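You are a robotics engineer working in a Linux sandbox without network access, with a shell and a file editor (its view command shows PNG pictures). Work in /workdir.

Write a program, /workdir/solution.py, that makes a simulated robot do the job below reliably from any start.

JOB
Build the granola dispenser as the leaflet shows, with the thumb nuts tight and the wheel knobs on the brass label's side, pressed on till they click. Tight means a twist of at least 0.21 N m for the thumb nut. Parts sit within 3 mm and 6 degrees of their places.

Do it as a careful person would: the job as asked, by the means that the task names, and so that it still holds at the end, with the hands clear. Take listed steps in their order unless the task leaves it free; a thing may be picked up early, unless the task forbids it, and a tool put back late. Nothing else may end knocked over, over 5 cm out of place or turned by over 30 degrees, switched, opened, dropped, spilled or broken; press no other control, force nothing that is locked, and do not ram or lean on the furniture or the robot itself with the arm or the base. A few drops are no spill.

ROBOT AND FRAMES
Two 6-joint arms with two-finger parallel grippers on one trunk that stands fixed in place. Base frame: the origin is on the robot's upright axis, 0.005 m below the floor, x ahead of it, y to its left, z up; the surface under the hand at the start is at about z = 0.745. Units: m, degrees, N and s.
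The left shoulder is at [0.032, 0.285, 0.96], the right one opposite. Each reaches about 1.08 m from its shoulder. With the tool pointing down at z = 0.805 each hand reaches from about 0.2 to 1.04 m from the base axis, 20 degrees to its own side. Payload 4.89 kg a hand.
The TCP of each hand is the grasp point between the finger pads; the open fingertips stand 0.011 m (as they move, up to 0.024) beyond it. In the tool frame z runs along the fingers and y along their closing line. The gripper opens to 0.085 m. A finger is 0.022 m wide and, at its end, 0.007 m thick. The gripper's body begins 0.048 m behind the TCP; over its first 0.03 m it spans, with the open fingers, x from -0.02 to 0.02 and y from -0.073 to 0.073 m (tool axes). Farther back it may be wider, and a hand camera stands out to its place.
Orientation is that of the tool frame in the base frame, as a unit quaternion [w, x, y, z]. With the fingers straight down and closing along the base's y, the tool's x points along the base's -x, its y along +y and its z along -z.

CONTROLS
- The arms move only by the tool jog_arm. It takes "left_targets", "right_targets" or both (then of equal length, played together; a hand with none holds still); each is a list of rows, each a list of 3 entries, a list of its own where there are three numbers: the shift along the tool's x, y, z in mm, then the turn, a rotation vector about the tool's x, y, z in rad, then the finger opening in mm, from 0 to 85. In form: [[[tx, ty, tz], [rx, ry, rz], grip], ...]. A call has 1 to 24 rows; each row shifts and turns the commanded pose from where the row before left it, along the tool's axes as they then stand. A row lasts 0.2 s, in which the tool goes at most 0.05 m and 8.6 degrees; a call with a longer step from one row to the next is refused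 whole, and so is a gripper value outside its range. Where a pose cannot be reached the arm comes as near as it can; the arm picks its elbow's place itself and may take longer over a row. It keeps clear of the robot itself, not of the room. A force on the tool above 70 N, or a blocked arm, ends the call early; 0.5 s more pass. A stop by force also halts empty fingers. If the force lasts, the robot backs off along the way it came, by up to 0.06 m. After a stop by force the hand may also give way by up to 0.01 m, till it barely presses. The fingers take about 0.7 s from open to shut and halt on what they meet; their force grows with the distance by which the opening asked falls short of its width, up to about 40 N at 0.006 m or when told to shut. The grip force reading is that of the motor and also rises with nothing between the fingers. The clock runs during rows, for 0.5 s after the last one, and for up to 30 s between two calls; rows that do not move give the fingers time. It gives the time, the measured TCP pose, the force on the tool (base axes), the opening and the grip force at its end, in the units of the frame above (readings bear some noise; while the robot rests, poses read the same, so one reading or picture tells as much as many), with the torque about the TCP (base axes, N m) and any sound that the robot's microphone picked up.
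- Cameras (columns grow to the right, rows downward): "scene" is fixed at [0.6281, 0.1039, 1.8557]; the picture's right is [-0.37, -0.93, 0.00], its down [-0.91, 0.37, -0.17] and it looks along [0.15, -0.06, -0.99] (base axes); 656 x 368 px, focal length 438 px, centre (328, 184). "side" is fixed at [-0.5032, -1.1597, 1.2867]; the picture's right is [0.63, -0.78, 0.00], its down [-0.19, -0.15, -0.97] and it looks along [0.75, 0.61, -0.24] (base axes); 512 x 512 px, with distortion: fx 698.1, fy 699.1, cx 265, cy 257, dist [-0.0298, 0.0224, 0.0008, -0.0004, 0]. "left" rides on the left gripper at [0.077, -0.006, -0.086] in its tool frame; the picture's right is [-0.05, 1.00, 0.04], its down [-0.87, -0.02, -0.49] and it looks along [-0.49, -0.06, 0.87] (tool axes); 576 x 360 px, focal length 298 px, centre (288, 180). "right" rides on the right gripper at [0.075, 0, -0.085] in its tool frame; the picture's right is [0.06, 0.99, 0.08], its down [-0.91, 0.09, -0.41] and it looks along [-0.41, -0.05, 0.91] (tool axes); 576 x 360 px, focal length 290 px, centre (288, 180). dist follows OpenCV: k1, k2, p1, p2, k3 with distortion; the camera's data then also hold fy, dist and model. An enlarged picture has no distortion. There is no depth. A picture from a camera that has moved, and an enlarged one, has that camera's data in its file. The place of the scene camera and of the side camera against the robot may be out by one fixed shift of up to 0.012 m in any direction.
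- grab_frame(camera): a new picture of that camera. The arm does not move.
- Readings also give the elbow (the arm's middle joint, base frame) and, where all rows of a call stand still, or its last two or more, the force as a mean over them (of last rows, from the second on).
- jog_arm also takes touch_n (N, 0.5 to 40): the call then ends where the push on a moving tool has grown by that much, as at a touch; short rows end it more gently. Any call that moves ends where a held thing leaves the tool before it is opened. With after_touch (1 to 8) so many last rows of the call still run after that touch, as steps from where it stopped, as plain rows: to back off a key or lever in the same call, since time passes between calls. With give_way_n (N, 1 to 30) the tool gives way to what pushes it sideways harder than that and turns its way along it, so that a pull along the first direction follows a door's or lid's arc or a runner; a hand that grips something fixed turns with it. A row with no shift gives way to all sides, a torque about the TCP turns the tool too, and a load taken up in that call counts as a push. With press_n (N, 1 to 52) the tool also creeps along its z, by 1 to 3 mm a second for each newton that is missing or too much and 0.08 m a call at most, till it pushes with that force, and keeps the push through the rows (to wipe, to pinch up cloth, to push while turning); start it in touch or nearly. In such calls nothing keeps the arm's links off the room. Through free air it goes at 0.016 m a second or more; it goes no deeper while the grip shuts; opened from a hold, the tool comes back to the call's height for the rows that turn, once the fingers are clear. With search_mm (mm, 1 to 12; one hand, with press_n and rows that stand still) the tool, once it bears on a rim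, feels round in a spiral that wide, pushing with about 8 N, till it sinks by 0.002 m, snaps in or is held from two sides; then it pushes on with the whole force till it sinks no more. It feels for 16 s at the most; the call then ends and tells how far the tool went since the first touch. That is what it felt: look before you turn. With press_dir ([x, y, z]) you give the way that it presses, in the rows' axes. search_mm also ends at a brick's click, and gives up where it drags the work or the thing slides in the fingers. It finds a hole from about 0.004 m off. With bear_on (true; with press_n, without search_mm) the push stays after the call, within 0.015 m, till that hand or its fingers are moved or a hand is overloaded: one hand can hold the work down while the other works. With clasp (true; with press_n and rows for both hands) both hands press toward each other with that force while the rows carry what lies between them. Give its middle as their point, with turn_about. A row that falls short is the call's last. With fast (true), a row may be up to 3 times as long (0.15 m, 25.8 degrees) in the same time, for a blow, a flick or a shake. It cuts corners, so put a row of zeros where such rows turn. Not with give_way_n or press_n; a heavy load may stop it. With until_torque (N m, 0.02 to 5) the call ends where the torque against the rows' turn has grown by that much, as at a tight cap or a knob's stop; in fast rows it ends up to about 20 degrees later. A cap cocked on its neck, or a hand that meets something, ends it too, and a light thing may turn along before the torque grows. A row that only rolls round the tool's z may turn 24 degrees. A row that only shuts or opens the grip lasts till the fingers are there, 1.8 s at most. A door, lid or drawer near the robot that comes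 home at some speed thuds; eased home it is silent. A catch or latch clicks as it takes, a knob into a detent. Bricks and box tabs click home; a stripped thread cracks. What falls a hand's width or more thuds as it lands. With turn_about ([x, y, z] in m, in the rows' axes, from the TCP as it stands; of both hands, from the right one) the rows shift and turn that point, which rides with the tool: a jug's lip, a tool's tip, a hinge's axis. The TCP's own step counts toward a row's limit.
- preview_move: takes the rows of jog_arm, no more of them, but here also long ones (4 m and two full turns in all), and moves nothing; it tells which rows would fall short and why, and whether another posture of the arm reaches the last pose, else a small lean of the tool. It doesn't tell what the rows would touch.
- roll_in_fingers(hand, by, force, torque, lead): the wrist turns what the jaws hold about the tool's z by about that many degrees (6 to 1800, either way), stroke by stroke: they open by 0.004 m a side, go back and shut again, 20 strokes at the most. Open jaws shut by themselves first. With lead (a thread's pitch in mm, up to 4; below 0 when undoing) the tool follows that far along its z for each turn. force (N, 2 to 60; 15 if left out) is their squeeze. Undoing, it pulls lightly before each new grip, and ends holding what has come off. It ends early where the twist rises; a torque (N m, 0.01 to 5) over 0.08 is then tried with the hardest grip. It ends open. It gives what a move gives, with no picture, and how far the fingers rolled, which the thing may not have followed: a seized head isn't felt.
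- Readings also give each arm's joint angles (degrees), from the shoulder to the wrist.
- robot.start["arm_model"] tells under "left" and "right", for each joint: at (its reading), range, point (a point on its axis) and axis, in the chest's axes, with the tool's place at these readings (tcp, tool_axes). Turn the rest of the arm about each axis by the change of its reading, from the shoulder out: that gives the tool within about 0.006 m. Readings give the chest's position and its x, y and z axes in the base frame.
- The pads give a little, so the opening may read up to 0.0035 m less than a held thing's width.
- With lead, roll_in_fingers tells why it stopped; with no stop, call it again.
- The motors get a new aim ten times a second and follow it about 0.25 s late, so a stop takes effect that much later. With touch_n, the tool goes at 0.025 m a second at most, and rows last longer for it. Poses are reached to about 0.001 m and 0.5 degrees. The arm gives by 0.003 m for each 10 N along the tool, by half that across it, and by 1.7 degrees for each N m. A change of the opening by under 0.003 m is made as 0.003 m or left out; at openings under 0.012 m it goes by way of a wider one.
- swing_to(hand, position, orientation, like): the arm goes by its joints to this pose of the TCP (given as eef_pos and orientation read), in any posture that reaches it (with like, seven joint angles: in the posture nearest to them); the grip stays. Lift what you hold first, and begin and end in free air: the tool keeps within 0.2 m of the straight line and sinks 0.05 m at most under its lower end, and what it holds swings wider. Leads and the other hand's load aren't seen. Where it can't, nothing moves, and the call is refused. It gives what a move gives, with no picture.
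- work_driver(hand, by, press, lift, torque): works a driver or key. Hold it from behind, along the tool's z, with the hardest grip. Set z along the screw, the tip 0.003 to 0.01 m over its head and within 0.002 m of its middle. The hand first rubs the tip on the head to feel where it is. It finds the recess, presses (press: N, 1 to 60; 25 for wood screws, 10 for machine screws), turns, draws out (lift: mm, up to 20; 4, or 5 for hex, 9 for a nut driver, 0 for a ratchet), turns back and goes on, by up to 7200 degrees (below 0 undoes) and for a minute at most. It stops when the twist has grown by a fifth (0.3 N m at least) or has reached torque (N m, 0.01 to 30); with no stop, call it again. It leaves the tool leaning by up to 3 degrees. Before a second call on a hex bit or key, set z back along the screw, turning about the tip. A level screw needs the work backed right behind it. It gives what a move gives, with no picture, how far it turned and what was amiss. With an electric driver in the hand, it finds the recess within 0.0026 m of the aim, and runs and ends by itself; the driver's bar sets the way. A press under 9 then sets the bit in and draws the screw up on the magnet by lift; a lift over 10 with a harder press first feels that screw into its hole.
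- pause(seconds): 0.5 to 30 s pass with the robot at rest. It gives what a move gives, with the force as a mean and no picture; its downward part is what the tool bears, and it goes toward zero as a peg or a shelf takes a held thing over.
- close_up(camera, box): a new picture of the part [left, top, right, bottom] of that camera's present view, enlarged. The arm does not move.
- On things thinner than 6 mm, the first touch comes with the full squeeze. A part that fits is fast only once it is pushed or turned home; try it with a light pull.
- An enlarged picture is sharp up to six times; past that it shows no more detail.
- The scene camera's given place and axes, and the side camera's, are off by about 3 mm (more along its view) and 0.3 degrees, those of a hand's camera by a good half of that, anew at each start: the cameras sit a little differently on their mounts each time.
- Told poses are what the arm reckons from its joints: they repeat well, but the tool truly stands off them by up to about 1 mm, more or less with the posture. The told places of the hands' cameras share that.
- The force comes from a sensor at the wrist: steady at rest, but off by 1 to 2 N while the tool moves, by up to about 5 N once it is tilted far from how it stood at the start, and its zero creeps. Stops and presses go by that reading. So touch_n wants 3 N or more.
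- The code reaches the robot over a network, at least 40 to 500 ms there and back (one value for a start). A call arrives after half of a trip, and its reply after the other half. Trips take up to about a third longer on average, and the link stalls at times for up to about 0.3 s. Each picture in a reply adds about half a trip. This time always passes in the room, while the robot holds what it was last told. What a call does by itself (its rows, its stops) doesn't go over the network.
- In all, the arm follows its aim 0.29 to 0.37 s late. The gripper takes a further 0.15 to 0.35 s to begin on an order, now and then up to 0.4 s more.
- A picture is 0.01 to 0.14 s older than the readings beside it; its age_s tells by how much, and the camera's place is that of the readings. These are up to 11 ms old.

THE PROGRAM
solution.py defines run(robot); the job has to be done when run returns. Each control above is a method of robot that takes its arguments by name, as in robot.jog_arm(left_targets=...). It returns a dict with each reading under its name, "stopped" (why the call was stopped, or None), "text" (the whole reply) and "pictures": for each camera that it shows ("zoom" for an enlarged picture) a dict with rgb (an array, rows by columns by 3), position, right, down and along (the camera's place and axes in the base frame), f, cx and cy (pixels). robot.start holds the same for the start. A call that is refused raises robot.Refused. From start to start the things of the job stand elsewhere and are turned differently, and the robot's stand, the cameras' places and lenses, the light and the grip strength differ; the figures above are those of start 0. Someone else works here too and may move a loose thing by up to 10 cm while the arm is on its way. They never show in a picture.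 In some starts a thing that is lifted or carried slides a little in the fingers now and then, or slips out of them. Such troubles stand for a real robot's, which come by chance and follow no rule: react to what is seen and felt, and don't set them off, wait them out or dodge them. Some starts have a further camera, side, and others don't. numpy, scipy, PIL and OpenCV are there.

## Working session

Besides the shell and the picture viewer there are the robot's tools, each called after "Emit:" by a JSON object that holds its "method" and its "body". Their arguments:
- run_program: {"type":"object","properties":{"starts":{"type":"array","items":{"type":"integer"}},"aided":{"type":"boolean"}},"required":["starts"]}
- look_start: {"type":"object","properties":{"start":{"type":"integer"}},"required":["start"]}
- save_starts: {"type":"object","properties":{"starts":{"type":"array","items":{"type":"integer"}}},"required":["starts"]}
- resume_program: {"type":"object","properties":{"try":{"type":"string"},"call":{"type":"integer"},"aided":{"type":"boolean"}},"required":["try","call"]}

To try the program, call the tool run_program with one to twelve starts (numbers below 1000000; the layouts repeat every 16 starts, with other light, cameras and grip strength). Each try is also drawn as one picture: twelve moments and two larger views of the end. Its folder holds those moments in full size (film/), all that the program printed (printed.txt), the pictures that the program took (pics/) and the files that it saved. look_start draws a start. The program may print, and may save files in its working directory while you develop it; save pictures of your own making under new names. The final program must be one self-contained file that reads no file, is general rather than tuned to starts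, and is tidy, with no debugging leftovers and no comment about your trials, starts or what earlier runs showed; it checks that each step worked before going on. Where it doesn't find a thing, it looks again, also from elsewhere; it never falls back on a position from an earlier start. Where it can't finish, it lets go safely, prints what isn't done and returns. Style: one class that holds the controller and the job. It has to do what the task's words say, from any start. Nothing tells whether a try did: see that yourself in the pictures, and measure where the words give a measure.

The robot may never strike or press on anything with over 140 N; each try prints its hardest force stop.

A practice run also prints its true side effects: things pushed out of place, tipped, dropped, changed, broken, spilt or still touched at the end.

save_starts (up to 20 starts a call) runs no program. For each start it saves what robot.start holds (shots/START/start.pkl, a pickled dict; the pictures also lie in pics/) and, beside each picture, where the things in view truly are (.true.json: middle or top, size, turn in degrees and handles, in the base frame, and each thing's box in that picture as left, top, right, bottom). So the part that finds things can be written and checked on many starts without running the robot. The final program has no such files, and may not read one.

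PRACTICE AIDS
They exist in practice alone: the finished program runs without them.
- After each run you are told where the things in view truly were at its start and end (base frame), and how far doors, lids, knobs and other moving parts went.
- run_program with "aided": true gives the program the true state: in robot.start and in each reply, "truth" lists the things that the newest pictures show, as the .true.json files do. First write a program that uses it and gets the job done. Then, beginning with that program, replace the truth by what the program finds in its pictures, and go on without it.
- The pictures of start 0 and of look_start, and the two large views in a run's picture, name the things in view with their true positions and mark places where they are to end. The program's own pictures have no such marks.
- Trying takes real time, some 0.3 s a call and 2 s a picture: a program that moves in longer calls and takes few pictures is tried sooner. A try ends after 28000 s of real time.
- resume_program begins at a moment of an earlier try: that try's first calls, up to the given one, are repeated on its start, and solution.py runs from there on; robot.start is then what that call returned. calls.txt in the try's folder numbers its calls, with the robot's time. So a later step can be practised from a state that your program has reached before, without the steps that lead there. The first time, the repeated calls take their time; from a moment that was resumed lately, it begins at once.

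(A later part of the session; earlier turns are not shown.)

```bash
cd /workdir && cat src/40_job.py; cat dev/mk.sh dev/full.py dev/sab.py
```

```text
    # ------------------------------------------------------------------------------- handling

    def part(self, kind, side=0):
        """The part of that kind that sits on one side (-1 or 1) of the dispenser, or None."""
        return next((thing for thing in self.things if thing.kind == kind and thing.side in (0, side)), None)

    def loose(self, kind):
        return [thing for thing in self.things if thing.kind == kind and thing.side is None]

    def follow(self, move):
        """Notes that the dispenser has moved, with all that is on it."""
        for thing in self.things:
            if thing.side is not None:
                thing.pose = move @ thing.pose

    def height(self, kind, mounted):
        return self.table + self.scale * MM * (SEATS[kind][1] if mounted and kind in SEATS else RESTING[kind])

    def seat(self, kind, side):
        """The pose that a part is to end in, from the present pose of the part that bears it."""
        bearer = self.part(SEATS[kind][0], side)
        pose = bearer.pose @ shift(z=self.height(kind, True) - self.height(bearer.kind, True))
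        if pose[:3, 1] @ self.part("base").pose[:3, 1] < 0:
            pose = pose @ turn("z", 180)
        if kind == "knob":
            return pose @ AXLE @ self.at(z=31)
        return pose @ self.at({"dish": BAY, "chute": BAY, "nut": POST}.get(kind, 0) * side)

    def screens(self, thing):
        """What may hide a thing from a camera: the things near it and those in the hands."""
        near = [(one.kind, one.pose) for one in self.standing(thing) if gap(one.pose, thing.pose)[0] < 0.3]
        near += [(one.kind, self.tool(hand) @ one.in_hand) for hand, one in self.held.items()
                 if one is not None and one is not thing]
        return [((BODIES if kind == "hopper" else DRAWINGS)[kind], self.sized(pose)) for kind, pose in near]

    def look_at(self, hand, thing, reach, swing):
        """Corrects a thing's pose by the hand's camera. Tells whether it is there."""
        view = self.snap(hand, self.around(thing.kind, thing.pose, reach + 0.004))
        below = self.height(thing.kind, thing.side is not None) - thing.pose[2, 3]
        expected = shift(z=below * (abs(below) < 3 * MM and thing.pose[2, 2] > 0.999)) @ thing.pose
        pose, share = self.locate(view, thing.kind, expected, reach, swing, self.screens(thing))
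        note('look', thing.kind, 'moved', pp(inv(thing.pose) @ pose))
        if share > SEEN:
            thing.pose = pose
        return share > SEEN

    def confirm(self, hand, thing, reach, swing):
        """Corrects a thing's pose, or gives it up as lost. A part that bears others tells where the dispenser is."""
        before = thing.pose
        if not self.look_at(hand, thing, reach, swing):
            thing.lost = True
            self.part("base").lost = thing.side is not None
            raise RuntimeError(f"the {thing.kind} isn't where it was")
        if thing.side is not None and thing.kind in [seat[0] for seat in SEATS.values()]:
            seen = thing.pose
            self.follow(self.level(seen, 0) @ inv(self.level(before, 0)))
            thing.pose = seen

    def look_in_hand(self, hand):
        """Measures how the held part sits in the fingers."""
        thing = self.held[hand]
        view = self.snap(hand, self.around(thing.kind, self.tool(hand) @ thing.in_hand, 0.012))
        pose = view.tool @ thing.in_hand
        frame = view.tool @ shift(*carry(thing.in_hand, thing.hold.middle))
        pitch = 0 if thing.kind == "knob" else 12
        poses = [frame @ turn("y", angle) @ inv(frame) @ pose for angle in sorted(range(-pitch, pitch + 1, 2), key=abs)]
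        rough = self.search([view], thing.kind, poses, self.grid(frame[:3, [0, 2]].T, 0.01))
        spread = (3, 0.4, 3, 0.7, 3 if pitch else 0.5, 0.7)
        kept = self.refine([view], thing.kind, pose, spread, frame=frame, reaches=(1.0, 0.8, 0.5))
        slid = self.refine([view], thing.kind, rough, spread, frame=frame)
        pose, share = slid if slid[1] > kept[1] + 0.1 else kept
        note('in hand change', pp(inv(frame) @ pose @ inv(thing.in_hand) @ inv(view.tool) @ frame))
        if share < SEEN:
            raise RuntimeError(f"the {thing.kind} doesn't sit well in the fingers")
        thing.in_hand = inv(view.tool) @ pose

    def back_off(self, hand):
        self.slide(hand, self.aim[hand] @ shift(z=-APPROACH), 0.012, still=1)

    def pick(self, thing, grasp):
        """Shuts the fingers on a thing."""
        hand, hold = grasp.hand, grasp.hold
        thing.pose = thing.pose @ grasp.twist
        self.park(self.other(hand))
        self.opening[hand] = min(hold.width + SLACK, 0.085)
        self.travel(hand, thing.pose @ hold.pose @ shift(z=-APPROACH))
        self.confirm(hand, thing, 0.012, 8)
        goal = thing.pose @ hold.pose
        self.slide(hand, goal @ shift(z=-0.045))
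        if not self.slide(hand, goal, 0.005, still=1, touch_n=5)["stopped"] and self.look_at(hand, thing, 0.004, 3):
            if gap(self.tool(hand), thing.pose @ hold.pose)[0] > 1.5 * MM:
                self.slide(hand, thing.pose @ hold.pose, 0.003, touch_n=5)
            self.set_fingers(hand, 0)
            note('width', self.width(hand), hold.width)
            if -3.5 * MM < self.width(hand) - hold.width < 2.5 * MM and self.width(hand) > 0.7 * MM:
                thing.in_hand, thing.hold, self.held[hand] = inv(hold.pose), hold, thing
                return
            self.set_fingers(hand, hold.width + SLACK)
        thing.lost = True
        self.slide(hand, goal @ shift(z=-APPROACH), 0.012)
        raise RuntimeError(f"the fingers missed the {thing.kind}")

    def vantage(self, hand, near, thing):
        """A pose close to a given one from which the hand's camera sees much of a thing, past what the hand holds."""
        lens, load = self.lenses[hand], self.held[hand]
        mounted = [(BODIES[one.kind], self.sized(one.pose)) for one in self.standing(thing) if one.side is not None]
        best, best_merit = near, -1.0
        for way, bearing, up in [(0, 0, 0)] + list(itertools.product((0.04, 0.08, 0.12), range(0, 360, 45), (0, 0.04))):
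            pose = shift(*turn("z", heading(near[:3, 1]) + bearing)[:2, 0] * way, up) @ near
            screens = mounted + [(finger_screen(self.width(hand)), pose)]
            if load is not None:
                screens.append((BODIES[load.kind], pose @ self.sized(load.in_hand)))
            view = SimpleNamespace(pose=pose @ self.mount[hand], f=lens["f"], centre=np.array([lens["cx"], lens["cy"]]),
                                   size=np.array(lens["rgb"].shape[1::-1]), screens=screens)
            merit = len(self.outline(view, thing.kind, self.sized(thing.pose))[0]) * (1 - 2.5 * (way + up))
            if merit > best_merit and self.free(hand, pose, 0.012):
                best, best_merit = pose, merit
        return best

    def bring(self, grasp, side):
        """Brings the held part to the mouth of its seat. Gives the seat."""
        hand, thing = grasp.hand, self.held[grasp.hand]
        bearer, depth = self.part(SEATS[thing.kind][0], side), SEATS[thing.kind][2] * self.scale * MM

        def before_seat(way):
            return self.seat(thing.kind, side) @ shift(z=depth + way) @ grasp.twist @ inv(thing.in_hand)

        self.travel(hand, self.vantage(hand, before_seat(0.025), bearer))
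        self.confirm(hand, bearer, 0.008, 3)
        self.look_in_hand(hand)
        self.travel(hand, before_seat(0.025))
        self.settle(hand, before_seat(0.004), carry(self.sized(thing.in_hand), self.corners[thing.kind]), 0.7 * MM)
        return self.seat(thing.kind, side)

    def short(self, hand, seat):
        """How far the held part still is from being home."""
        return (inv(seat) @ self.tool(hand) @ self.held[hand].in_hand)[2, 3]

    def advance(self, hand, seat, way, **options):
        return self.slide(hand, shift(*-way * seat[:3, 2]) @ self.aim[hand], 0.0025 if way > 0 else 0.006, **options)

    def hook(self, hand, seat):
        """Starts a close fit by one corner: dips that corner, draws it snug, and levels the part about it."""
        kind = self.held[hand].kind
        length, width, outward = MOUTHS[kind]
        corner = seat @ self.at(length / 2, width / 2, SEATS[kind][2])
        rest = inv(corner @ shift(z=0.004)) @ self.aim[hand]
        stops = [corner @ nudge([aside * outward * MM, aside * outward * MM, height * MM, -dip / width, dip / length, 0]) @ rest
                 for aside, height, dip in ((1.6, 3, 4.5), (1.6, -2.8, 4.5), (-1.6, -2.8, 4.5), (-1.6, -3.5, 0), (0, -4, 0))]
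        self.slide(hand, stops[0], still=1)
        self.jog(hand, [pose for a, b in zip(stops, stops[1:]) for pose in self.line(a, b, 0.002, 2) + [b]], touch_n=8)

    def insert(self, hand, seat):
        """Eases the held part into its seat, feeling round for the opening if it sticks. Tells whether it is home."""
        home = min(SEATS[self.held[hand].kind][2] / 2, 2.5) * MM
        way = (-self.tool(hand)[:3, :3].T @ seat[:3, 2]).tolist()
        note('at mouth', pp(inv(seat) @ self.tool(hand) @ self.held[hand].in_hand))
        if self.held[hand].kind in MOUTHS:
            self.hook(hand, seat)
            note('after hook', pp(inv(seat) @ self.tool(hand) @ self.held[hand].in_hand))
        self.advance(hand, seat, self.short(hand, seat) + 0.005, touch_n=6)
        note('after descent', pp(inv(seat) @ self.tool(hand) @ self.held[hand].in_hand))
        if self.short(hand, seat) > home:
            self.jog(hand, [], still=5 + int(self.short(hand, seat) / 0.003), press_n=7, press_dir=way)
            note('after press', pp(inv(seat) @ self.tool(hand) @ self.held[hand].in_hand))
        if self.short(hand, seat) > home:
            self.jog(hand, [], still=3, press_n=8, press_dir=way, search_mm=3)
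            note('after search', pp(inv(seat) @ self.tool(hand) @ self.held[hand].in_hand))
        return -4 * MM < self.short(hand, seat) < home

    def thread(self, hand, seat, entered):
        """Feels for the pin that the held part goes over, with light touches. Tells whether it has gone over it."""
        before = self.aim[hand]
        for aside, bearing in [(0, 0)] + [(1.3, bearing) for bearing in (90, 270, 30, 210, 150, 330)]:
            self.settle(hand, shift(*(seat @ turn("z", bearing))[:3, 0] * aside * MM) @ before)
            touched = self.advance(hand, seat, self.short(hand, seat) + 0.006, touch_n=4)["stopped"]
            note('thread', aside, bearing, pp(inv(seat) @ self.tool(hand) @ self.held[hand].in_hand))
            if self.short(hand, seat) < entered:
                return bool(touched)
            self.advance(hand, seat, -0.004)
        return False

    def slip_on(self, hand, seat):
        """Pushes the held knob over its axle as far as it goes lightly."""
        done = self.thread(hand, seat, 3.5 * MM)
        self.advance(hand, seat, -0.001)
        return done

    def screw_on(self, hand, seat):
        """Starts the held nut on its stud and turns it till it is tight. Tells whether it is; one that jams is taken off."""
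        if not self.thread(hand, seat, 10.5 * MM):
            return False
        rolled = 0
        while rolled < RUN_DOWN[1]:
            reply = self.roll(hand, 1800, lead=PITCH, torque=TORQUE)
            rolled += abs(reply["fingers rolled"])
            note('rolled', self.short(hand, seat), int(rolled))
            if "torque asked" in reply["text"] and rolled > RUN_DOWN[0]:
                return True
            if reply["stopped"]:
                break
        for _ in range(4):
            if self.roll(hand, -1800, lead=-PITCH, torque=2 * TORQUE)["stopped"]:
                break
        self.set_fingers(hand, 0)
        return False

    def roll(self, hand, degrees, **options):
        reply = self.call("roll_in_fingers", hand=hand, by=degrees, **options)
        self.aim[hand], self.opening[hand] = self.tool(hand), self.width(hand)
        return reply

    def release(self, hand, pose):
        """Leaves the held part at the pose that it rests in."""
        thing, self.held[hand] = self.held[hand], None
        thing.pose = pose
        self.set_fingers(hand, thing.hold.width + SLACK)
        self.back_off(hand)

    def set_down(self, hand, pose):
        """Sets the held part on the table."""
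        self.travel(hand, shift(z=0.025) @ pose @ inv(self.held[hand].in_hand))
        self.advance(hand, np.eye(4), 0.04, touch_n=4)
        self.release(hand, pose)

    def put_in(self, grasp, side):
        """Puts the held part into its seat, and sees that it stays there."""
        hand, thing = grasp.hand, self.held[grasp.hand]
        for _ in range(3):
            seat = self.bring(grasp, side)
            if {"nut": self.screw_on, "knob": self.slip_on}.get(thing.kind, self.insert)(hand, seat):
                break
            self.advance(hand, seat, self.short(hand, seat) - SEATS[thing.kind][2] * MM - 0.025)
        else:
            raise RuntimeError(f"the {thing.kind} doesn't go in")
        thing.side = side
        self.release(hand, seat @ grasp.twist)
        if thing.kind != "knob":  # a knob is proved by its click
            self.confirm(hand, thing, 0.006, 3)
        note('result', pp(inv(seat) @ thing.pose))

    # -------------------------------------------------------------------------------- the job
    # Each step tells whether it is finished; it is begun anew till it is.

    def move_over(self, plan):
        turned_over = angle_between(plan.thing.pose[:3, 2], UP) > 32
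        self.pick(plan.thing, plan.take)
        self.set_down(plan.take.hand, plan.leave.pose @ plan.leave.twist)
        plan.thing.lost = turned_over

    def fetch_from_behind(self, kind):
        """Fetches forward the parts that those of a kind would bar the way to, once they are in their places."""
        coming = [SimpleNamespace(kind=kind, pose=self.seat(kind, side)) for side in (-1, 1)]
        fixed = [thing for thing in self.things if thing.side is not None or thing.kind == "leaflet"]
        for thing in self.standing(*fixed) * 2:
            others = self.standing(thing)
            if not self.reachable(thing, others + coming) and (self.reachable(thing, others) or not self.reachable(thing, fixed + coming)):
                for plan in self.cheapest(self.detours(thing), 1) or self.cheapest(self.clearings([thing]), 1):
                    note('plan cost', round(plan.cost, 2), plan.take.hand, 'tilt', plan.take.hold.tilt, 'w', 0, plan.thing.kind, 'direct', False)
                    self.move_over(plan)
        return True

    def add(self, kind, side):
        """Adds a part to the dispenser, or first makes a move on the table that helps toward that."""
        if self.part(kind, side) is None:
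            seat = self.seat(kind, side)
            plan = self.plan(self.loose(kind), seat)
            if plan.leave.pose is seat:
                self.pick(plan.thing, plan.take)
                self.put_in(plan.leave, side)
            else:
                self.move_over(plan)
        return self.part(kind, side) is not None

    def draw_near(self):
        """Slides the dispenser by its bridge plate to where both nuts and both knobs can be reached."""
        base, bridge = self.part("base"), self.part("bridge")
        if self.strain(base.pose) > 0.015:
            take, move = self.plan_draw()
            hand, goal = take.hand, move @ bridge.pose @ take.twist @ take.hold.pose
            note('draw', pp(inv(base.pose) @ move @ base.pose), self.strain(base.pose), self.strain(move @ base.pose), take.hold.tilt)
            self.pick(bridge, take)
            before, self.held[hand] = self.tool(hand), None
            self.jog(hand, self.line(self.aim[hand], shift(z=before[2, 3] - goal[2, 3]) @ goal, 0.005, 2), still=1, touch_n=25)
            self.follow(self.level(self.tool(hand) @ inv(before) @ base.pose, base.pose[2, 3]) @ inv(base.pose))
            self.set_fingers(hand, take.hold.width + SLACK)
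            self.back_off(hand)
            self.confirm(hand, base, 0.008, 3)
        return True

    @staticmethod
    def level(pose, height):
        """A pose set upright, at a height."""
        return shift(*pose[:2, 3], height) @ turn("z", heading(pose[:3, 1]) - 90)

    def squeeze(self, side):
        """Presses a knob on between the fingers of one hand: one on its face, the other on the axle's far end."""
        knob = self.part("knob", side)
        things = self.standing(knob, self.part("wheel", side))

        def astride(tilt, aside=0.0, back=0.0):
            return self.seat("wheel", side) @ self.at(y=aside - 13.5) @ turn("y", tilt) @ DOWN @ shift(z=-0.006 - back)

        hand, tilt = min(itertools.product(HANDS, TILTS),
                         key=lambda one: self.parked(one[0]) + self.effort(one[0], astride(one[1]), 0.085, things))
        self.park(self.other(hand))
        self.opening[hand] = 0.085
        self.travel(hand, astride(tilt, -4, APPROACH))
        self.confirm(hand, self.part("chute", side), 0.008, 3)
        self.settle(hand, astride(tilt, -4, 0.045))
        # The open fingers barely span both, so they pass the knob's rim first and then feel their way past the axle.
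        blocked = self.slide(hand, astride(tilt, -4, 0.012), 0.004, touch_n=4)["stopped"]
        for aside in () if blocked else (0, 1, -1, 2):
            self.slide(hand, astride(tilt, aside, 0.012), 0.002)
            self.settle(hand, astride(tilt, aside, 0.012))
            if not self.slide(hand, astride(tilt, aside), 0.003, touch_n=4)["stopped"]:
                self.opening[hand] = 0.055
                self.jog(hand, [], still=5)
                note('squeeze', self.width(hand), 0.081 * self.scale, self.snaps, aside)
                if self.width(hand) < 0.075 * self.scale:
                    knob.side, knob.lost = None, True
                self.set_fingers(hand, 0.085)
                break
        self.slide(hand, self.aim[hand] @ shift(z=-0.012), 0.004)
        self.slide(hand, astride(tilt, -2, 0.016), 0.002)
        self.back_off(hand)

    def fit_knob(self, kind, side):
        """Adds a knob and squeezes it till it clicks."""
        if self.part(kind, side) is None:
            self.snaps = 0
        if self.add(kind, side) and not self.snaps:
            self.squeeze(side)
        return self.snaps > 0 and self.part(kind, side) is not None

    def empty_hands(self):
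        """Puts what a hand still holds back where it was taken."""
        for hand, thing in self.held.items():
            if thing is not None:
                self.set_down(hand, thing.pose)
                thing.lost = True

    def attempt(self, step, *arguments):
        """Does a step. After a mishap it empties the hands, looks for what is lost and begins anew."""
        for _ in range(10):
            try:
                self.empty_hands()
                self.find_lost()
                if step(*arguments):
                    return True
            except (RuntimeError, self.robot.Refused) as trouble:
                print(f"Trying again: {trouble}.")
        return False

    def clear_off(self):
        """Lets go of everything and takes both arms away from the work."""
        for step in (self.empty_hands, lambda: self.park("left"), lambda: self.park("right")):
            try:
                step()
            except (RuntimeError, self.robot.Refused) as trouble:
                print(f"Not clear of the work: {trouble}.")

    def steps(self):
        """The leaflet's steps in their order, each with its name, method and arguments. The farther side comes first."""
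        far = 1 if self.part("base").pose[0, 0] > 0 else -1

        def pair(kind, method=self.add):
            return [(f"first {kind}", method, kind, far), (f"second {kind}", method, kind, -far)]

        return [*pair("dish"), ("bridge", self.add, "bridge", 0), ("drawing the base near", self.draw_near), *pair("nut"),
                ("making ready for the chutes", self.fetch_from_behind, "chute"), *pair("chute"),
                *pair("wheel"), *pair("knob", self.fit_knob),
                ("making ready for the hoppers", self.fetch_from_behind, "hopper"), *pair("hopper"), *pair("lid")]

    def build(self):
        left = [("the whole job, as the parts or the label weren't found",)]
        if self.attempt(self.survey) and self.attempt(self.read_label):
            left = self.steps()
            while left and self.attempt(*left[0][1:]):
                del left[0]
        self.clear_off()
        print("Not done: " + ", ".join(step[0] for step in left) + "." if left else "The dispenser is built.")
#!/bin/bash
# usage: mk.sh script.py [checkpoint]
cd /workdir; cat src/*.py dev/harness.py > solution.py
if [ -n "$2" ]; then echo "STATE='$(cat $2)'" >> solution.py; else echo "STATE=None" >> solution.py; fi
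cat $1 >> solution.py; python3 -m py_compile solution.py
class Full(Dev):
    def attempt(self, step, *a):
        ok = super().attempt(step, *a)
        note('STEP', step.__name__, a, ok, self.state['time_s'], 'cpu', round(time.process_time()))
        self.checkpoint(f'{step.__name__} {a}')
        return ok
def run(robot):
    d = Full(robot, STATE)
    if STATE:
        d.survey = d.read_label = lambda: True
        d.survey.__name__ = 'skip'
    d.build()
class Full(Dev):
    def attempt(self, step, *a):
        ok = super().attempt(step, *a)
        note('STEP', step.__name__, a, ok, self.state['time_s'], 'cpu', round(time.process_time()))
        self.checkpoint(f'{step.__name__} {a}')
        return ok
import random
class Sab(Full):
    """test only: lets parts fall now and then"""
    def jog(self, hand, poses, still=0, **o):
        t = self.held[hand]; poses = list(poses)
        if t is not None and len(poses) >= 12 and not o and not hasattr(t, 'tried'):
            t.tried = True
            rng = random.Random(int(self.tool(hand)[0, 3] * 1e4))
            if rng.random() < {'nut': .8, 'knob': .8, 'dish': .5, 'lid': .5}.get(t.kind, 0):
                k = rng.randint(7, min(16, len(poses) - 3))
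                super().jog(hand, poses[:k])
                self.held[hand] = None; self.opening[hand] = min(.085, self.width(hand) + .012)
                super().jog(hand, poses[k:k + 3])
                t.pose, t.lost = self.tool(hand) @ t.in_hand, True
                raise RuntimeError(f'TEST drop {t.kind} {t.pose[2, 3] - self.table:.2f}')
        return super().jog(hand, poses, still, **o)
def run(robot):
    d = Sab(robot, STATE)
    if STATE:
        d.survey = d.read_label = lambda: True
        d.survey.__name__ = 'skip'
    d.build()
```

```bash
cd /workdir && dev/mk.sh dev/full.py && cat dev/harness.py dev/lg.sh dev/ctx.sh dev/ed.py dev/off.py && ls runs | tail -12
```

```text
# ---- development harness ----
import pickle, time, base64, zlib, os
np.set_printoptions(precision=2, suppress=True, linewidth=170)
KINDS = {'granola dispenser base':'base','bridge plate':'bridge','crumb dish':'dish','thumb nut':'nut','granola chute':'chute','portion wheel':'wheel','wheel knob':'knob','granola hopper':'hopper','hopper lid':'lid'}
STD = ('time_s','eef_pos','orientation','ft_force','moment','gripper_width','grasp_force','joint angles','elbow','chest ','mean force','joints allow')
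class Proxy:
    def __init__(s, robot, n0=0):
        s.r = robot; s.start = robot.start; s.Refused = robot.Refused; s.n = n0; s.log = open('log.txt', 'w'); s.rec = []; s.truth = None
    def __getattr__(s, name):
        def f(**kw):
            s.n += 1
            try: r = getattr(s.r, name)(**kw)
            except s.Refused as e:
                print(s.n, name, 'REFUSED', e, file=s.log, flush=True); raise
            if r.get('pictures') and r.get('truth'): s.truth = r['truth']
            hs = [h for h in HANDS if h + '_targets' in kw or kw.get('hand') == h]
            d = {k: (len(v) if k.endswith('targets') else (np.round(v, 2).tolist() if isinstance(v, (list, float)) else v)) for k, v in kw.items()}
            extra = ' | '.join(l for l in r['text'].split('\n') if not any(k in l for k in STD))
            print(s.n, name, d, r.get('time_s', ''), *[f"{h[0]} {r[h+'_eef_pos']} F{r[h+'_ft_force']} M{r[h+'_moment']} w{r[h+'_gripper_width']} g{r[h+'_grasp_force']}" for h in hs if h + '_eef_pos' in r], extra, file=s.log, flush=True)
            return r
        return f
def pp(T):
    return f"[{T[0,3]*1000:.1f} {T[1,3]*1000:.1f} {T[2,3]*1000:.1f} | " + ' '.join(f'{a:.2f}' for a in Rotation.from_matrix(T[:3,:3]).as_euler('xyz', degrees=True)) + ']'
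import builtins, warnings
warnings.filterwarnings('ignore')
LOG = [None]
def print(*a, **k):
    builtins.print(*a, **k)
    if 'file' not in k and LOG[0]: builtins.print('   #', *a, file=LOG[0], flush=True)
def note(*a):
    if LOG[0]: builtins.print('   #', *a, file=LOG[0], flush=True)
class Dev(DispenserBuilder):
    def __init__(self, robot, state=None):
        if state:
            self.__dict__.update(pickle.loads(zlib.decompress(base64.b64decode(state))))
            for l in self.lenses.values(): l['rgb'] = np.zeros(l['rgb'])
            self.robot = Proxy(robot, self.ncall)
            if getattr(self, 'backdrop', None) is not None: self.backdrop = cv2.imdecode(self.backdrop, 1).astype(np.float32)
            self.edges = {kind: creases(shape, 1.6 * MM) for kind, shape in DRAWINGS.items()}
            self.corners = {kind: creases(shape, 7 * MM)[0] for kind, shape in BODIES.items()}
            LOG[0] = self.robot.log
        else:
            p = Proxy(robot); LOG[0] = p.log
            super().__init__(p)
        self.nfit = 0
    def checkpoint(self, tag):
        d = {k: v for k, v in self.__dict__.items() if k not in ('robot', 'edges', 'corners')}
        d['state'] = {k: v for k, v in self.state.items() if k not in ('pictures', 'truth')}
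        d['lenses'] = {c: dict(l, rgb=l['rgb'].shape) for c, l in self.lenses.items()}
        d['ncall'] = self.robot.n
        if self.backdrop is not None: d['backdrop'] = cv2.imencode('.jpg', self.backdrop.round().astype(np.uint8), [1, 90])[1]
        open(f'ck_{self.robot.n:04d}.txt', 'wb').write(base64.b64encode(zlib.compress(pickle.dumps(d))))
        note('checkpoint', self.robot.n, tag)
    def snap(self, camera, points=None):
        v = super().snap(camera, points); v.n = self.robot.n; return v
    verbose = False
    def refine(self, views, kind, pose, spread, screens=(), *a, **k):
        out = super().refine(views, kind, pose, spread, screens, *a, **k)
        if self.verbose or kind == 'pads': self.show(views[0], kind, *out, screens)
        return out
    def locate(self, view, kind, pose, reach, swing, screens=(), **k):
        out = super().locate(view, kind, pose, reach, swing, screens, **k)
        if hasattr(view, 'n'):
            pickle.dump((view.n, kind, pose, reach, swing, [(next(i for i, s in enumerate([*DRAWINGS.values(), *BODIES.values()]) if s is sh), P) for sh, P in screens], k, view.pose, [P for _, P in view.screens], [self.width(h) for h in HANDS], out), open('looks.pkl', 'ab'))
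            self.show(view, kind, out[0], out[1], screens)
        return out
    def look_in_hand(self, hand):
        self.verbose = True
        try: super().look_in_hand(hand)
        finally: self.verbose = False
    def show(self, v, kind, pose, share, screens):
        T = inv(v.pose) @ self.sized(pose); im = np.clip(v.image[:, :, ::-1], 0, 255).astype(np.uint8).copy()
        p, a = self.outline(v, kind, v.pose @ T, screens)
        for u in self.pixels(v, carry(T, p))[::2]: cv2.circle(im, tuple((u * 16).astype(int).tolist()), 12, (255, 0, 255), -1, cv2.LINE_AA, 4)
        cv2.putText(im, f'{kind} {share:.2f}', (3, 28), 0, 0.5, (0, 255, 255), 1)
        self.nfit += 1
        cv2.imwrite(f'f_{v.n:04d}_{self.nfit:03d}_{kind}.jpg', im)
        note('fit', kind, [v.n], 'share %.2f' % share, pp(pose))
    def from_truth(self, truth):
        self.things = []
        base = [t for t in truth if 'base' in t['name']][0]
        self.table = base['foot_top_z'][0]; self.scale = base['size'][0] / 0.294
        for t in truth:
            k = KINDS[t['name']]
            P = shift(*t['centre'][:2], self.table) @ turn('z', t['yaw']) @ self.at(0, 8.8 if k == 'wheel' else 0, RESTING[k])
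            self.things.append(SimpleNamespace(kind=k, pose=P, side=0 if k == 'base' else None, lost=False, in_hand=None))
    def find_true(self, thing):
        for h in HANDS: self.park(h)
        truth = self.call('grab_frame', camera='scene')['truth']
        t = min((t for t in truth if KINDS[t['name']] == thing.kind), key=lambda t: np.linalg.norm(t['centre'][:2] - thing.pose[:2, 3]))
        print('  refound', t, 'was', pp(thing.pose))
        thing.pose = shift(*t['centre'][:2], self.table) @ turn('z', t['yaw']) @ self.at(0, 8.8 if thing.kind == 'wheel' else 0, RESTING[thing.kind]); thing.lost = False
#!/bin/bash
# usage: lg.sh run from to
awk -v a=${2:-0} -v b=${3:-99999} '/^[0-9]/{n=$1} n>=a&&n<=b' /workdir/runs/$1/log.txt | sed "s/'left_targets'/L/; s/'right_targets'/R/; s/ x \[.*//; s/jog_arm //; s/the force on the tool changed by as much as was asked/TOUCH/; s/; the commanded pose now lies on the row's line, as far along as the tool got/ (line)/; s/ (\(left\|right\) hand)//; s/{'camera': //; s/'//g" | cut -c1-${W:-260}
#!/bin/bash
# ctx.sh run pattern before after [max]
grep -v "close_up\|travel miss\|grab_frame\|checkpoint" /workdir/runs/$1/log.txt | grep -m${5:-9} -B$3 -A$4 "$2" | sed "s/'left_targets'/L/; s/'right_targets'/R/; s/ x \[.*//; s/jog_arm //; s/the force on the tool changed.*/TOUCH/; s/; the commanded pose.*//; s/ M\[[^]]*\]//; s/ (\(left\|right\) hand)//; s/'//g" | cut -c1-${W:-170}
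def sub(path, old, new, count=1):
    p='/workdir/'+path; s=open(p).read()
    assert old in s, ('missing', old[:60])
    assert count!=1 or s.count(old)==1, ('ambiguous', old[:60])
    open(p,'w').write(s.replace(old,new))
def between(path, a, b, new):
    p='/workdir/'+path; s=open(p).read()
    i=s.index(a); j=s.index(b,i+1) if b else len(s)
    open(p,'w').write(s[:i]+new+s[j:])
"""offline access to the program's code and a run's pictures"""
import glob, json, re, sys
src = ''.join(open(f).read() for f in sorted(glob.glob('/workdir/src/*.py'))) + open('/workdir/dev/harness.py').read()
exec(compile(src, 'prog', 'exec'))
class FakeRobot:
    start = {}; Refused = Exception
def load(ck):
    import os; cwd = os.getcwd(); os.makedirs('/tmp/off', exist_ok=True); st = open(ck).read(); os.chdir('/tmp/off')
    d = Dev(FakeRobot(), st); LOG[0] = None; os.chdir(cwd); d.__class__ = DispenserBuilder
    return d
def pic_files(run):
    calls = [l.split() for l in open(run + '/log.txt') if re.match(r'\d+ (close_up|grab_frame)', l)]
    files = sorted(f for f in glob.glob(run + '/pics/*.png') if not f.split('/')[-1].startswith('000'))
    return {int(c[0]): (c[3].strip("',}"), f) for c, f in zip(calls[::-1], files[::-1])}
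def picture(f):
    p = json.load(open(f[:-4] + '.json')); p['rgb'] = cv2.imread(f)[:, :, ::-1]; return p
def survey(run):
    S = pickle.load(open(run + '/survey.pkl', 'rb')); d = load(sorted(glob.glob(run + '/ck*'))[0]); d.from_truth(S['truth'])
    V = {k: SimpleNamespace(**dict(v, levels={}, image=cv2.imdecode(v['image'], 1).astype(np.float32))) for k, v in S['views'].items()}
    return d, V
def bgr(im): return np.clip(im[:, :, ::-1], 0, 255).astype(np.uint8).copy()
sys.path.insert(0, '/workdir/dev')
from mont import mont
DispenserBuilder.from_truth = Dev.from_truth
def unpack(v): return SimpleNamespace(**dict(v, levels={}, image=cv2.imdecode(v['image'], 1).astype(np.float32)))
def drop(run):
    S = pickle.load(open(run + '/drop.pkl', 'rb')); d = load(sorted(glob.glob(run + '/ck*'))[-1])
    return d, S
024_start63
026_start0
026_start1
026_start2
026_start4
026_start5
027_start48
027_start63
027_start65
027_start66
027_start68
027_start69
```

```bash
cd /workdir && for d in runs/027_*/; do echo "== $d"; cat $d/printed.txt | cut -c1-150 | head -30; grep -h "squeeze" $d/log.txt | cut -c1-100; done
```

```text
== runs/027_start48/
Trying again: TEST drop dish 0.08.
Trying again: TEST drop nut 0.10.
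Trying again: TEST drop knob 0.11.
Trying again: TEST drop knob 0.18.
Trying again: TEST drop lid 0.30.
The dispenser is built.
   # squeeze 0.0755 0.07619159340843631 1 0
   # squeeze 0.0759 0.07619159340843631 1 0
== runs/027_start63/
Trying again: TEST drop dish 0.11.
Trying again: TEST drop dish 0.15.
Trying again: the fingers missed the dish.
Trying again: TEST drop nut 0.16.
Trying again: the fingers missed the wheel.
Trying again: TEST drop knob 0.14.
Trying again: no arm can bring a knob to its place.
Trying again: no arm can bring a knob to its place.
Trying again: no arm can bring a knob to its place.
Trying again: no arm can bring a knob to its place.
Trying again: no arm can bring a knob to its place.
Trying again: no arm can bring a knob to its place.
Trying again: no arm can bring a knob to its place.
Trying again: no arm can bring a knob to its place.
Trying again: no arm can bring a knob to its place.
Not done: second knob, making ready for the hoppers, first hopper, second hopper, first lid, second lid.
   # squeeze 0.0809 0.08083432805890901 1 0
== runs/027_start65/
Trying again: TEST drop nut 0.17.
Trying again: TEST drop knob 0.31.
Trying again: a knob is nowhere to be seen.
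Trying again: no arm can bring a knob to its place.
Trying again: no arm can bring a knob to its place.
Trying again: no arm can bring a knob to its place.
Trying again: no arm can bring a knob to its place.
Trying again: no arm can bring a knob to its place.
Trying again: no arm can bring a knob to its place.
Trying again: no arm can bring a knob to its place.
Trying again: no arm can bring a knob to its place.
Not done: first knob, second knob, making ready for the hoppers, first hopper, second hopper, first lid, second lid.
== runs/027_start66/
Trying again: TEST drop dish 0.04.
Trying again: TEST drop nut 0.15.
Trying again: TEST drop nut 0.13.
Trying again: TEST drop knob 0.08.
Trying again: TEST drop knob 0.25.
Trying again: TEST drop lid 0.04.
The dispenser is built.
   # squeeze 0.078 0.07832582506887462 1 0
   # squeeze 0.078 0.07832582506887462 1 0
== runs/027_start68/
Trying again: TEST drop dish 0.07.
Trying again: TEST drop nut 0.16.
Trying again: no arm can bring a nut to its place.
Trying again: no arm can bring a nut to its place.
Trying again: no arm can bring a nut to its place.
Trying again: no arm can bring a nut to its place.
Trying again: no arm can bring a nut to its place.
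Trying again: no arm can bring a nut to its place.
Trying again: no arm can bring a nut to its place.
Trying again: no arm can bring a nut to its place.
Not done: second nut, making ready for the chutes, first chute, second chute, first wheel, second wheel, first knob, second knob, making ready for the
== runs/027_start69/
Trying again: TEST drop dish 0.15.
Trying again: TEST drop nut 0.14.
Trying again: no arm can bring a nut to its place.
Trying again: no arm can bring a nut to its place.
Trying again: no arm can bring a nut to its place.
Trying again: no arm can bring a nut to its place.
Trying again: no arm can bring a nut to its place.
Trying again: no arm can bring a nut to its place.
Trying again: no arm can bring a nut to its place.
Trying again: no arm can bring a nut to its place.
Trying again: no arm can bring a nut to its place.
Not done: first nut, second nut, making ready for the chutes, first chute, second chute, first wheel, second wheel, first knob, second knob, making re
```

```bash
cd /workdir && W=200 dev/ctx.sh 027_start63 "fingers missed" 16 4
```

```text
   # spot dish 0.52
141 {R: 22} 266.1 r [0.7092, -0.4545, 0.9149] F[0.5, 0.0, 0.2] w0.072 g0.1 
143 {R: 13} 269.9 r [0.7694, -0.4976, 0.9145] F[0.0, 0.4, -0.1] w0.072 g0.0 
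145 {R: 13} 273.6 r [0.7192, -0.5193, 0.9146] F[-0.3, 0.4, 0.3] w0.072 g0.0 
   # rests [740, 255, 0]
   # examined dish 0.8 [733.1 -485.7 738.3 | -0.62 -0.52 99.97]
   # plan cost 0.66 right tilt 0 w 0.058 dish direct True
147 {R: 24} 291.4 r [0.7319, -0.4865, 0.8432] F[-0.1, 0.2, -0.3] w0.072 g0.1 
148 {R: 1} 292.5 r [0.7319, -0.4866, 0.8432] F[0.0, 0.2, -0.3] w0.072 g0.1 
   # fit dish [149] share 0.75 [733.4 -486.2 738.4 | 0.62 0.52 -79.94]
   # look dish moved [0.6 0.2 0.2 | -0.00 0.00 0.09]
150 {R: 3} 294.3 r [0.7327, -0.4867, 0.8075] F[-0.6, 0.5, 0.2] w0.072 g0.0 
151 {R: 10, touch_n: 5} 297.1 r [0.7331, -0.4863, 0.7621] F[0.1, 0.5, 0.2] w0.072 g0.0 
   # fit dish [152] share 0.11 [729.2 -485.9 738.8 | 0.62 0.52 -78.84]
   # look dish moved [-1.0 -4.1 0.4 | -0.01 0.01 1.10]
153 {R: 7} 300.0 r [0.7321, -0.4868, 0.8425] F[0.0, 0.3, -0.5] w0.072 g0.0 
   # Trying again: the fingers missed the dish.
154 {R: 24} 305.6 r [0.2692, -0.7393, 1.0803] F[0.3, 0.2, -0.2] w0.072 g0.1 
   # spot dish 0.5
170 {R: 20} 315.3 r [0.6507, -0.4569, 0.9154] F[0.5, -0.2, 0.0] w0.072 g0.0 
172 {R: 13} 319.0 r [0.71, -0.5005, 0.9143] F[-0.4, 0.4, -0.4] w0.072 g0.1 
--
   # result [-0.6 1.1 -0.5 | 0.00 0.00 179.94]
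   # STEP add (chute, 1) True 1230.6 cpu 166
   # plan cost 0.65 right tilt 0 w 0.069 wheel direct True
437 {R: 24} 1238.3 r [0.8814, -0.4523, 0.8421] F[-0.1, 0.8, 0.1] w0.0827 g0.0 
438 {R: 2} 1239.5 r [0.8813, -0.4522, 0.8421] F[-0.3, 0.6, 0.1] w0.0827 g0.1 
   # fit wheel [439] share 0.64 [873.6 -456.9 757.2 | -0.00 0.00 109.32]
   # look wheel moved [-2.2 -0.8 -0.4 | -0.00 0.00 0.11]
440 {R: 3} 1241.4 r [0.8821, -0.4544, 0.8065] F[-0.2, 0.7, -0.1] w0.0827 g0.0 
441 {R: 10, touch_n: 5} 1244.2 r [0.8822, -0.4545, 0.7612] F[-0.5, 0.3, 0.1] w0.0827 g0.1 
   # fit wheel [442] share 0.45 [868.1 -460.7 757.4 | -0.00 0.00 105.95]
   # look wheel moved [-1.8 6.4 0.2 | 0.00 0.00 -3.37]
443 {R: 3, touch_n: 5} 1246.1 r [0.8768, -0.4581, 0.7621] F[-0.2, 0.7, 0.0] w0.0827 g0.1 
444 {R: 2} 1248.6 r [0.8768, -0.4581, 0.7644] F[-1.2, 0.5, 4.2] w0.046 g38.8 
   # width 0.046 0.06885887205018175
445 {R: 2} 1250.9 r [0.8768, -0.4581, 0.7644] F[-0.1, 0.4, 0.2] w0.0832 g0.1 
446 {R: 7} 1253.2 r [0.882, -0.4538, 0.8397] F[-0.3, 0.2, -0.3] w0.0832 g0.1 
   # Trying again: the fingers missed the wheel.
447 {R: 24} 1258.8 r [0.3355, -0.7635, 1.09] F[0.0, 0.5, -0.1] w0.0832 g0.0 
448 {R: 6} 1261.0 r [0.2703, -0.7395, 1.08] F[0.0, 0.7, -0.2] w0.0832 g0.1 
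   # spot wheel 0.46
464 {R: 24} 1273.1 r [0.8269, -0.3831, 0.9253] F[1.2, 0.7, -0.4] w0.0832 g0.1 
```

```bash
cd /workdir && W=200 dev/ctx.sh 027_start68 "no arm" 22 0 1; echo; W=200 dev/ctx.sh 027_start69 "no arm" 16 0 1; echo;  grep "examined\|suspect\|spot\|Trying" runs/027_start65/log.txt | tail -60 | cut -c1-120
```

```text
212 {R: 20} 618.8 r [0.7405, -0.0778, 0.913] F[-0.4, 0.2, -0.3] w0.0403 g0.0 
214 {R: 13} 622.7 r [0.7892, -0.1005, 0.9209] F[-1.0, -0.3, -0.7] w0.0403 g0.0 
216 {R: 13} 626.8 r [0.7584, -0.168, 0.9131] F[0.6, -0.1, 0.0] w0.0403 g0.0 
   # rests [0, 0, 1, 0]
   # examined nut 0.46 [784.4 -126.6 734.4 | 63.51 4.39 86.96]
   # suspect 0.14 [0.74 0.01 0.75]
218 {R: 24} 637.5 r [0.3428, -0.7386, 1.0791] F[0.4, 0.0, -0.5] w0.0403 g0.2 
219 {R: 6} 639.7 r [0.2697, -0.7397, 1.0818] F[0.5, 0.0, 0.0] w0.0403 g0.0 
220 {L: 24} 646.4 l [0.7464, 0.2913, 0.9777] F[-0.8, 0.8, -1.2] w0.0423 g0.0 
221 {L: 9} 649.1 l [0.7306, 0.0507, 0.9183] F[-0.8, 0.8, -1.7] w0.0423 g0.0 
223 {L: 13} 653.0 l [0.7634, -0.0163, 0.9202] F[-0.1, 1.3, -0.9] w0.0423 g0.0 
225 {L: 13} 657.8 l [0.7032, -0.0182, 0.92] F[0.1, 1.2, -0.3] w0.0429 g0.0 
   # rests [0, 0, 0, 0]
   # examined nut 0.1 [748.9 8.9 724.9 | 0.49 -7.30 -0.03]
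227 {L: 12} 665.8 l [0.7377, 0.2328, 1.144] F[0.0, 0.9, -0.5] w0.0423 g0.0 
   # spot nut 0.0
   # suspect 0.32 [0.7  0.55 0.74]
233 {L: 15} 673.5 l [0.6704, 0.5719, 0.9156] F[0.1, 0.2, -1.6] w0.0423 g0.0 
235 {L: 13} 677.4 l [0.7406, 0.5462, 0.9172] F[0.5, 1.3, -1.0] w0.0423 g0.1 
237 {L: 13} 681.2 l [0.6968, 0.5054, 0.9164] F[0.6, 1.9, -0.1] w0.0423 g0.0 
   # rests [0, 4, 28, 0]
   # examined nut 0.61 [695.3 554.4 745.8 | 93.51 0.03 -5.46]
   # Trying again: no arm can bring a nut to its place.

226 {L: 5} 493.7 l [0.9733, 0.785, 0.9001] F[2.1, -1.4, 0.3] w0.0715 g0.0 
228 {L: 10} 496.7 l [0.9809, 0.6871, 0.968] F[1.5, -0.4, -0.2] w0.0715 g0.1 
230 {L: 7} 499.1 l [0.9678, 0.6068, 0.9271] F[1.2, -0.5, -0.6] w0.0715 g0.1 
   # rests [0, 0, 0, 0]
   # examined nut 0.17 [1108.9 741.9 719.6 | -3.89 0.68 -0.03]
232 {L: 24} 508.6 l [0.2884, 0.7557, 1.0826] F[0.9, -0.2, -0.2] w0.0715 g0.1 
233 {L: 4} 510.2 l [0.2698, 0.7395, 1.0783] F[0.7, 0.3, -0.4] w0.0715 g0.1 
234 {R: 24} 515.8 r [0.7356, -0.2505, 1.1408] F[0.8, -1.2, -0.8] w0.0412 g0.1 
235 {R: 2} 516.9 r [0.7358, -0.2507, 1.1406] F[0.8, -0.3, -0.8] w0.0412 g0.0 
   # spot nut 0.0
   # suspect 0.24 [ 0.76 -0.64  0.74]
241 {R: 15} 524.4 r [0.7521, -0.5983, 0.9106] F[1.2, 0.2, -0.1] w0.0412 g0.1 
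243 {R: 13} 528.0 r [0.7936, -0.6513, 0.9131] F[0.7, -0.2, -0.3] w0.0412 g0.1 
245 {R: 13} 531.6 r [0.7321, -0.6707, 0.912] F[-0.6, 0.7, -0.6] w0.0412 g0.1 
   # rests [2, 1, 10, 0]
   # examined nut 0.57 [769.4 -657.6 743.9 | 88.34 -12.00 -87.53]
   # Trying again: no arm can bring a nut to its place.

   # examined knob 0.27 [999.1 664.4 736.2 | 91.53 -0.02 -95.95]
   # suspect 0.28 [1.17 0.71 0.75]
   # examined knob 0.04 [1182.7 711.5 752.9 | 90.27 -0.02 -28.15]
   # suspect 0.27 [0.99 0.73 0.76]
   # examined knob 0.17 [1008.4 741.1 739.1 | 1.58 2.85 0.03]
   # spot knob 0.0
   # suspect 0.29 [ 0.91 -0.76  0.76]
   # examined knob 0.26 [924.7 -756.8 754.1 | -2.46 -0.08 0.00]
   # suspect 0.28 [ 0.91 -0.72  0.76]
   # examined knob 0.29 [932.9 -727.9 744.6 | -0.67 -3.49 0.94]
   # suspect 0.28 [ 0.89 -0.68  0.75]
   # examined knob 0.24 [883.3 -696.0 742.3 | 60.55 -4.19 176.73]
   # Trying again: a knob is nowhere to be seen.
   # spot knob 0.0
   # spot knob 0.0
   # suspect 0.26 [0.98 0.44 0.75]
   # examined knob 0.01 [979.5 463.0 743.3 | -1.72 -0.82 -0.02]
   # suspect 0.25 [1.18 0.52 0.76]
   # examined knob 0.18 [1185.8 503.4 742.8 | 8.84 -7.06 -0.52]
   # suspect 0.25 [0.79 0.66 0.75]
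   # examined knob 0.37 [804.7 684.0 748.7 | 95.20 -7.09 -96.65]
   # spot knob 0.0
   # suspect 0.32 [ 0.94 -0.17  0.76]
   # examined knob 0.11 [934.0 -148.7 740.7 | -3.01 -6.29 0.22]
   # suspect 0.31 [ 1.15 -0.62  0.75]
   # examined knob 0.17 [1138.6 -639.4 745.3 | 3.74 0.72 0.02]
   # suspect 0.29 [ 1.1  -0.45  0.76]
   # examined knob 0.11 [1106.9 -441.5 740.3 | -2.06 -1.21 0.02]
   # spot knob 0.0
   # suspect 0.35 [0.93 0.73 0.76]
   # examined knob 0.24 [941.9 732.4 753.9 | 0.92 -1.21 -0.01]
   # suspect 0.3 [0.94 0.83 0.76]
   # examined knob 0.25 [949.1 844.2 746.5 | 1.88 -3.74 -0.08]
   # suspect 0.3 [0.7  0.79 0.75]
   # examined knob 0.21 [710.4 781.0 758.9 | -9.46 4.33 -0.38]
   # spot knob 0.0
   # suspect 0.3 [ 1.12 -0.25  0.75]
   # examined knob 0.12 [1123.1 -234.7 746.6 | -2.14 -5.68 0.13]
   # suspect 0.28 [ 0.85 -0.73  0.76]
   # examined knob 0.2 [864.6 -723.4 737.7 | 1.30 0.27 0.01]
   # suspect 0.28 [ 0.92 -0.72  0.75]
   # examined knob 0.37 [942.8 -730.3 746.0 | -1.95 -0.81 0.01]
   # spot knob 0.0
   # suspect 0.32 [ 0.99 -0.29  0.75]
   # examined knob 0.15 [983.3 -303.3 720.2 | -1.81 -8.41 0.12]
   # suspect 0.3 [0.84 0.4  0.76]
   # examined knob 0.01 [852.7 406.0 727.5 | -0.62 0.19 -0.00]
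   # suspect 0.29 [0.75 0.66 0.75]
   # examined knob 0.34 [759.8 693.5 759.5 | 99.25 -10.71 -7.96]
   # spot knob 0.0
   # suspect 0.38 [ 0.82 -0.08  0.77]
   # examined knob 0.52 [816.7 -64.0 747.1 | 54.81 10.29 78.66]
   # Trying again: no arm can bring a knob to its place.
   # Trying again: no arm can bring a knob to its place.
   # Trying again: no arm can bring a knob to its place.
   # Trying again: no arm can bring a knob to its place.
   # Trying again: no arm can bring a knob to its place.
   # Trying again: no arm can bring a knob to its place.
   # Trying again: no arm can bring a knob to its place.
   # Trying again: no arm can bring a knob to its place.
```

```bash
cd /workdir && grep "examined\|suspect\|spot\|Trying\|rests\|checkpoint" runs/027_start68/log.txt | awk '/TEST drop nut/{p=1} p' | head -30 | cut -c1-120; grep checkpoint runs/027_start68/log.txt; echo; grep "examined\|suspect\|spot\|Trying\|rests" runs/027_start69/log.txt | awk '/TEST drop nut/{p=1} p' | head -24 | cut -c1-120; cat dev/su.py dev/ex.py
```

```text
   # Trying again: TEST drop nut 0.16.
   # spot nut 0.0
   # suspect 0.25 [ 0.86 -0.12  0.76]
   # rests [1, 0, 0, 0]
   # examined nut 0.38 [865.6 -127.9 765.1 | 1.89 16.80 1.38]
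   # suspect 0.15 [ 0.78 -0.12  0.75]
   # rests [0, 0, 1, 0]
   # examined nut 0.46 [784.4 -126.6 734.4 | 63.51 4.39 86.96]
   # suspect 0.14 [0.74 0.01 0.75]
   # rests [0, 0, 0, 0]
   # examined nut 0.1 [748.9 8.9 724.9 | 0.49 -7.30 -0.03]
   # spot nut 0.0
   # suspect 0.32 [0.7  0.55 0.74]
   # rests [0, 4, 28, 0]
   # examined nut 0.61 [695.3 554.4 745.8 | 93.51 0.03 -5.46]
   # Trying again: no arm can bring a nut to its place.
   # Trying again: no arm can bring a nut to its place.
   # Trying again: no arm can bring a nut to its place.
   # Trying again: no arm can bring a nut to its place.
   # Trying again: no arm can bring a nut to its place.
   # Trying again: no arm can bring a nut to its place.
   # Trying again: no arm can bring a nut to its place.
   # Trying again: no arm can bring a nut to its place.
   # checkpoint 238 add ('nut', 1)
   # checkpoint 48 survey ()
   # checkpoint 52 read_label ()
   # checkpoint 72 add ('dish', -1)
   # checkpoint 125 add ('dish', 1)
   # checkpoint 141 add ('bridge', 0)
   # checkpoint 141 draw_near ()
   # checkpoint 161 add ('nut', -1)
   # checkpoint 238 add ('nut', 1)

   # Trying again: TEST drop nut 0.14.
   # spot nut 0.0
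   # suspect 0.18 [0.71 0.26 0.74]
   # rests [0, 0, 1, 0]
   # examined nut 0.29 [697.8 233.9 731.4 | 93.93 1.27 -175.88]
   # suspect 0.15 [0.78 0.25 0.74]
   # rests [0, 0, 0, 0]
   # examined nut 0.09 [781.0 255.9 716.8 | -2.19 0.42 0.05]
   # suspect 0.14 [0.71 0.08 0.75]
   # rests [0, 0, 0, 0]
   # examined nut 0.23 [708.7 105.7 730.5 | 9.67 -14.15 -2.73]
   # spot nut 0.0
   # suspect 0.27 [ 1.16 -0.22  0.74]
   # rests [0, 0, 0, 0]
   # examined nut 0.1 [1153.3 -233.1 725.1 | -1.55 -4.83 0.07]
   # suspect 0.24 [0.94 0.1  0.74]
   # rests [0, 14, 0, 0]
   # examined nut 0.45 [943.4 97.8 755.8 | 49.93 -2.92 53.54]
   # suspect 0.23 [1.1  0.73 0.74]
   # rests [0, 0, 0, 0]
   # examined nut 0.17 [1108.9 741.9 719.6 | -3.89 0.68 -0.03]
   # spot nut 0.0
   # suspect 0.24 [ 0.76 -0.64  0.74]
   # rests [2, 1, 10, 0]
exec(open('/workdir/dev/off.py').read())
cv2.setNumThreads(1)
N=[]
def note(*a): N.append(a)
for run in sys.argv[1:]:
    d,S=drop(run); A=unpack(S['after']); A.camera='scene'; d.backdrop=unpack(S['before']).image
    im=bgr(np.nan_to_num(d.unexplained(A).image,nan=128))
    for k in ('nut','knob','dish','lid','wheel','chute','hopper'):
        N.clear(); t0=time.time(); list(d.suspects(A,k)); TT=[T for T in S['truth'] if KINDS[T['name']]==k]
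        def tag(c):
            for T in TT:
                if np.linalg.norm(c-T['centre'])<0.03: return f"(t{T['tilt']} {((c-T['centre'])*1000).round().astype(int)})"
            return ''
        builtins.print(run[-1],k,[T['tilt'] for T in TT],' '.join(f'{n[1]:.2f}{tag(n[2])}' for n in N[:5]),'t',round(time.time()-t0),flush=True)
        for n in N[:3]: cv2.putText(im,f'{k} {n[1]:.2f}',tuple(d.pixels(A,carry(inv(A.pose),n[2])).astype(int).tolist()),0,0.8,(255,0,0),2)
    cv2.imwrite(f'/tmp/su{run[-1]}.png',im)
exec(open('/workdir/dev/off.py').read())
cv2.setNumThreads(1)
N=[]
def note(*a): N.append(a)
rng=np.random.default_rng(0); tiles=[]
for run in sys.argv[1:]:
    d,S=drop(run)
    for T,vs in S['looks']:
        if len(vs)<2: continue
        k=KINDS[T['name']]; V=[unpack(v) for v in vs]; t0=time.time()
        c=np.array(T['centre'])+rng.uniform(-1,1,3)*[.004,.004,.012]
        th=SimpleNamespace(kind=k,pose=shift(*c-d.middle(k,np.eye(4))))
        P,sh=d.make_out(V,th)
        builtins.print(run[-2:],k,'true tilt',T['tilt'],'got %.1f'%angle_between(P[:3,2],UP),'share %.2f'%sh,N[-1][1],'err',((d.middle(k,P)-T['centre'])*1000).round(1),'t %.0f'%(time.time()-t0),flush=True)
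```

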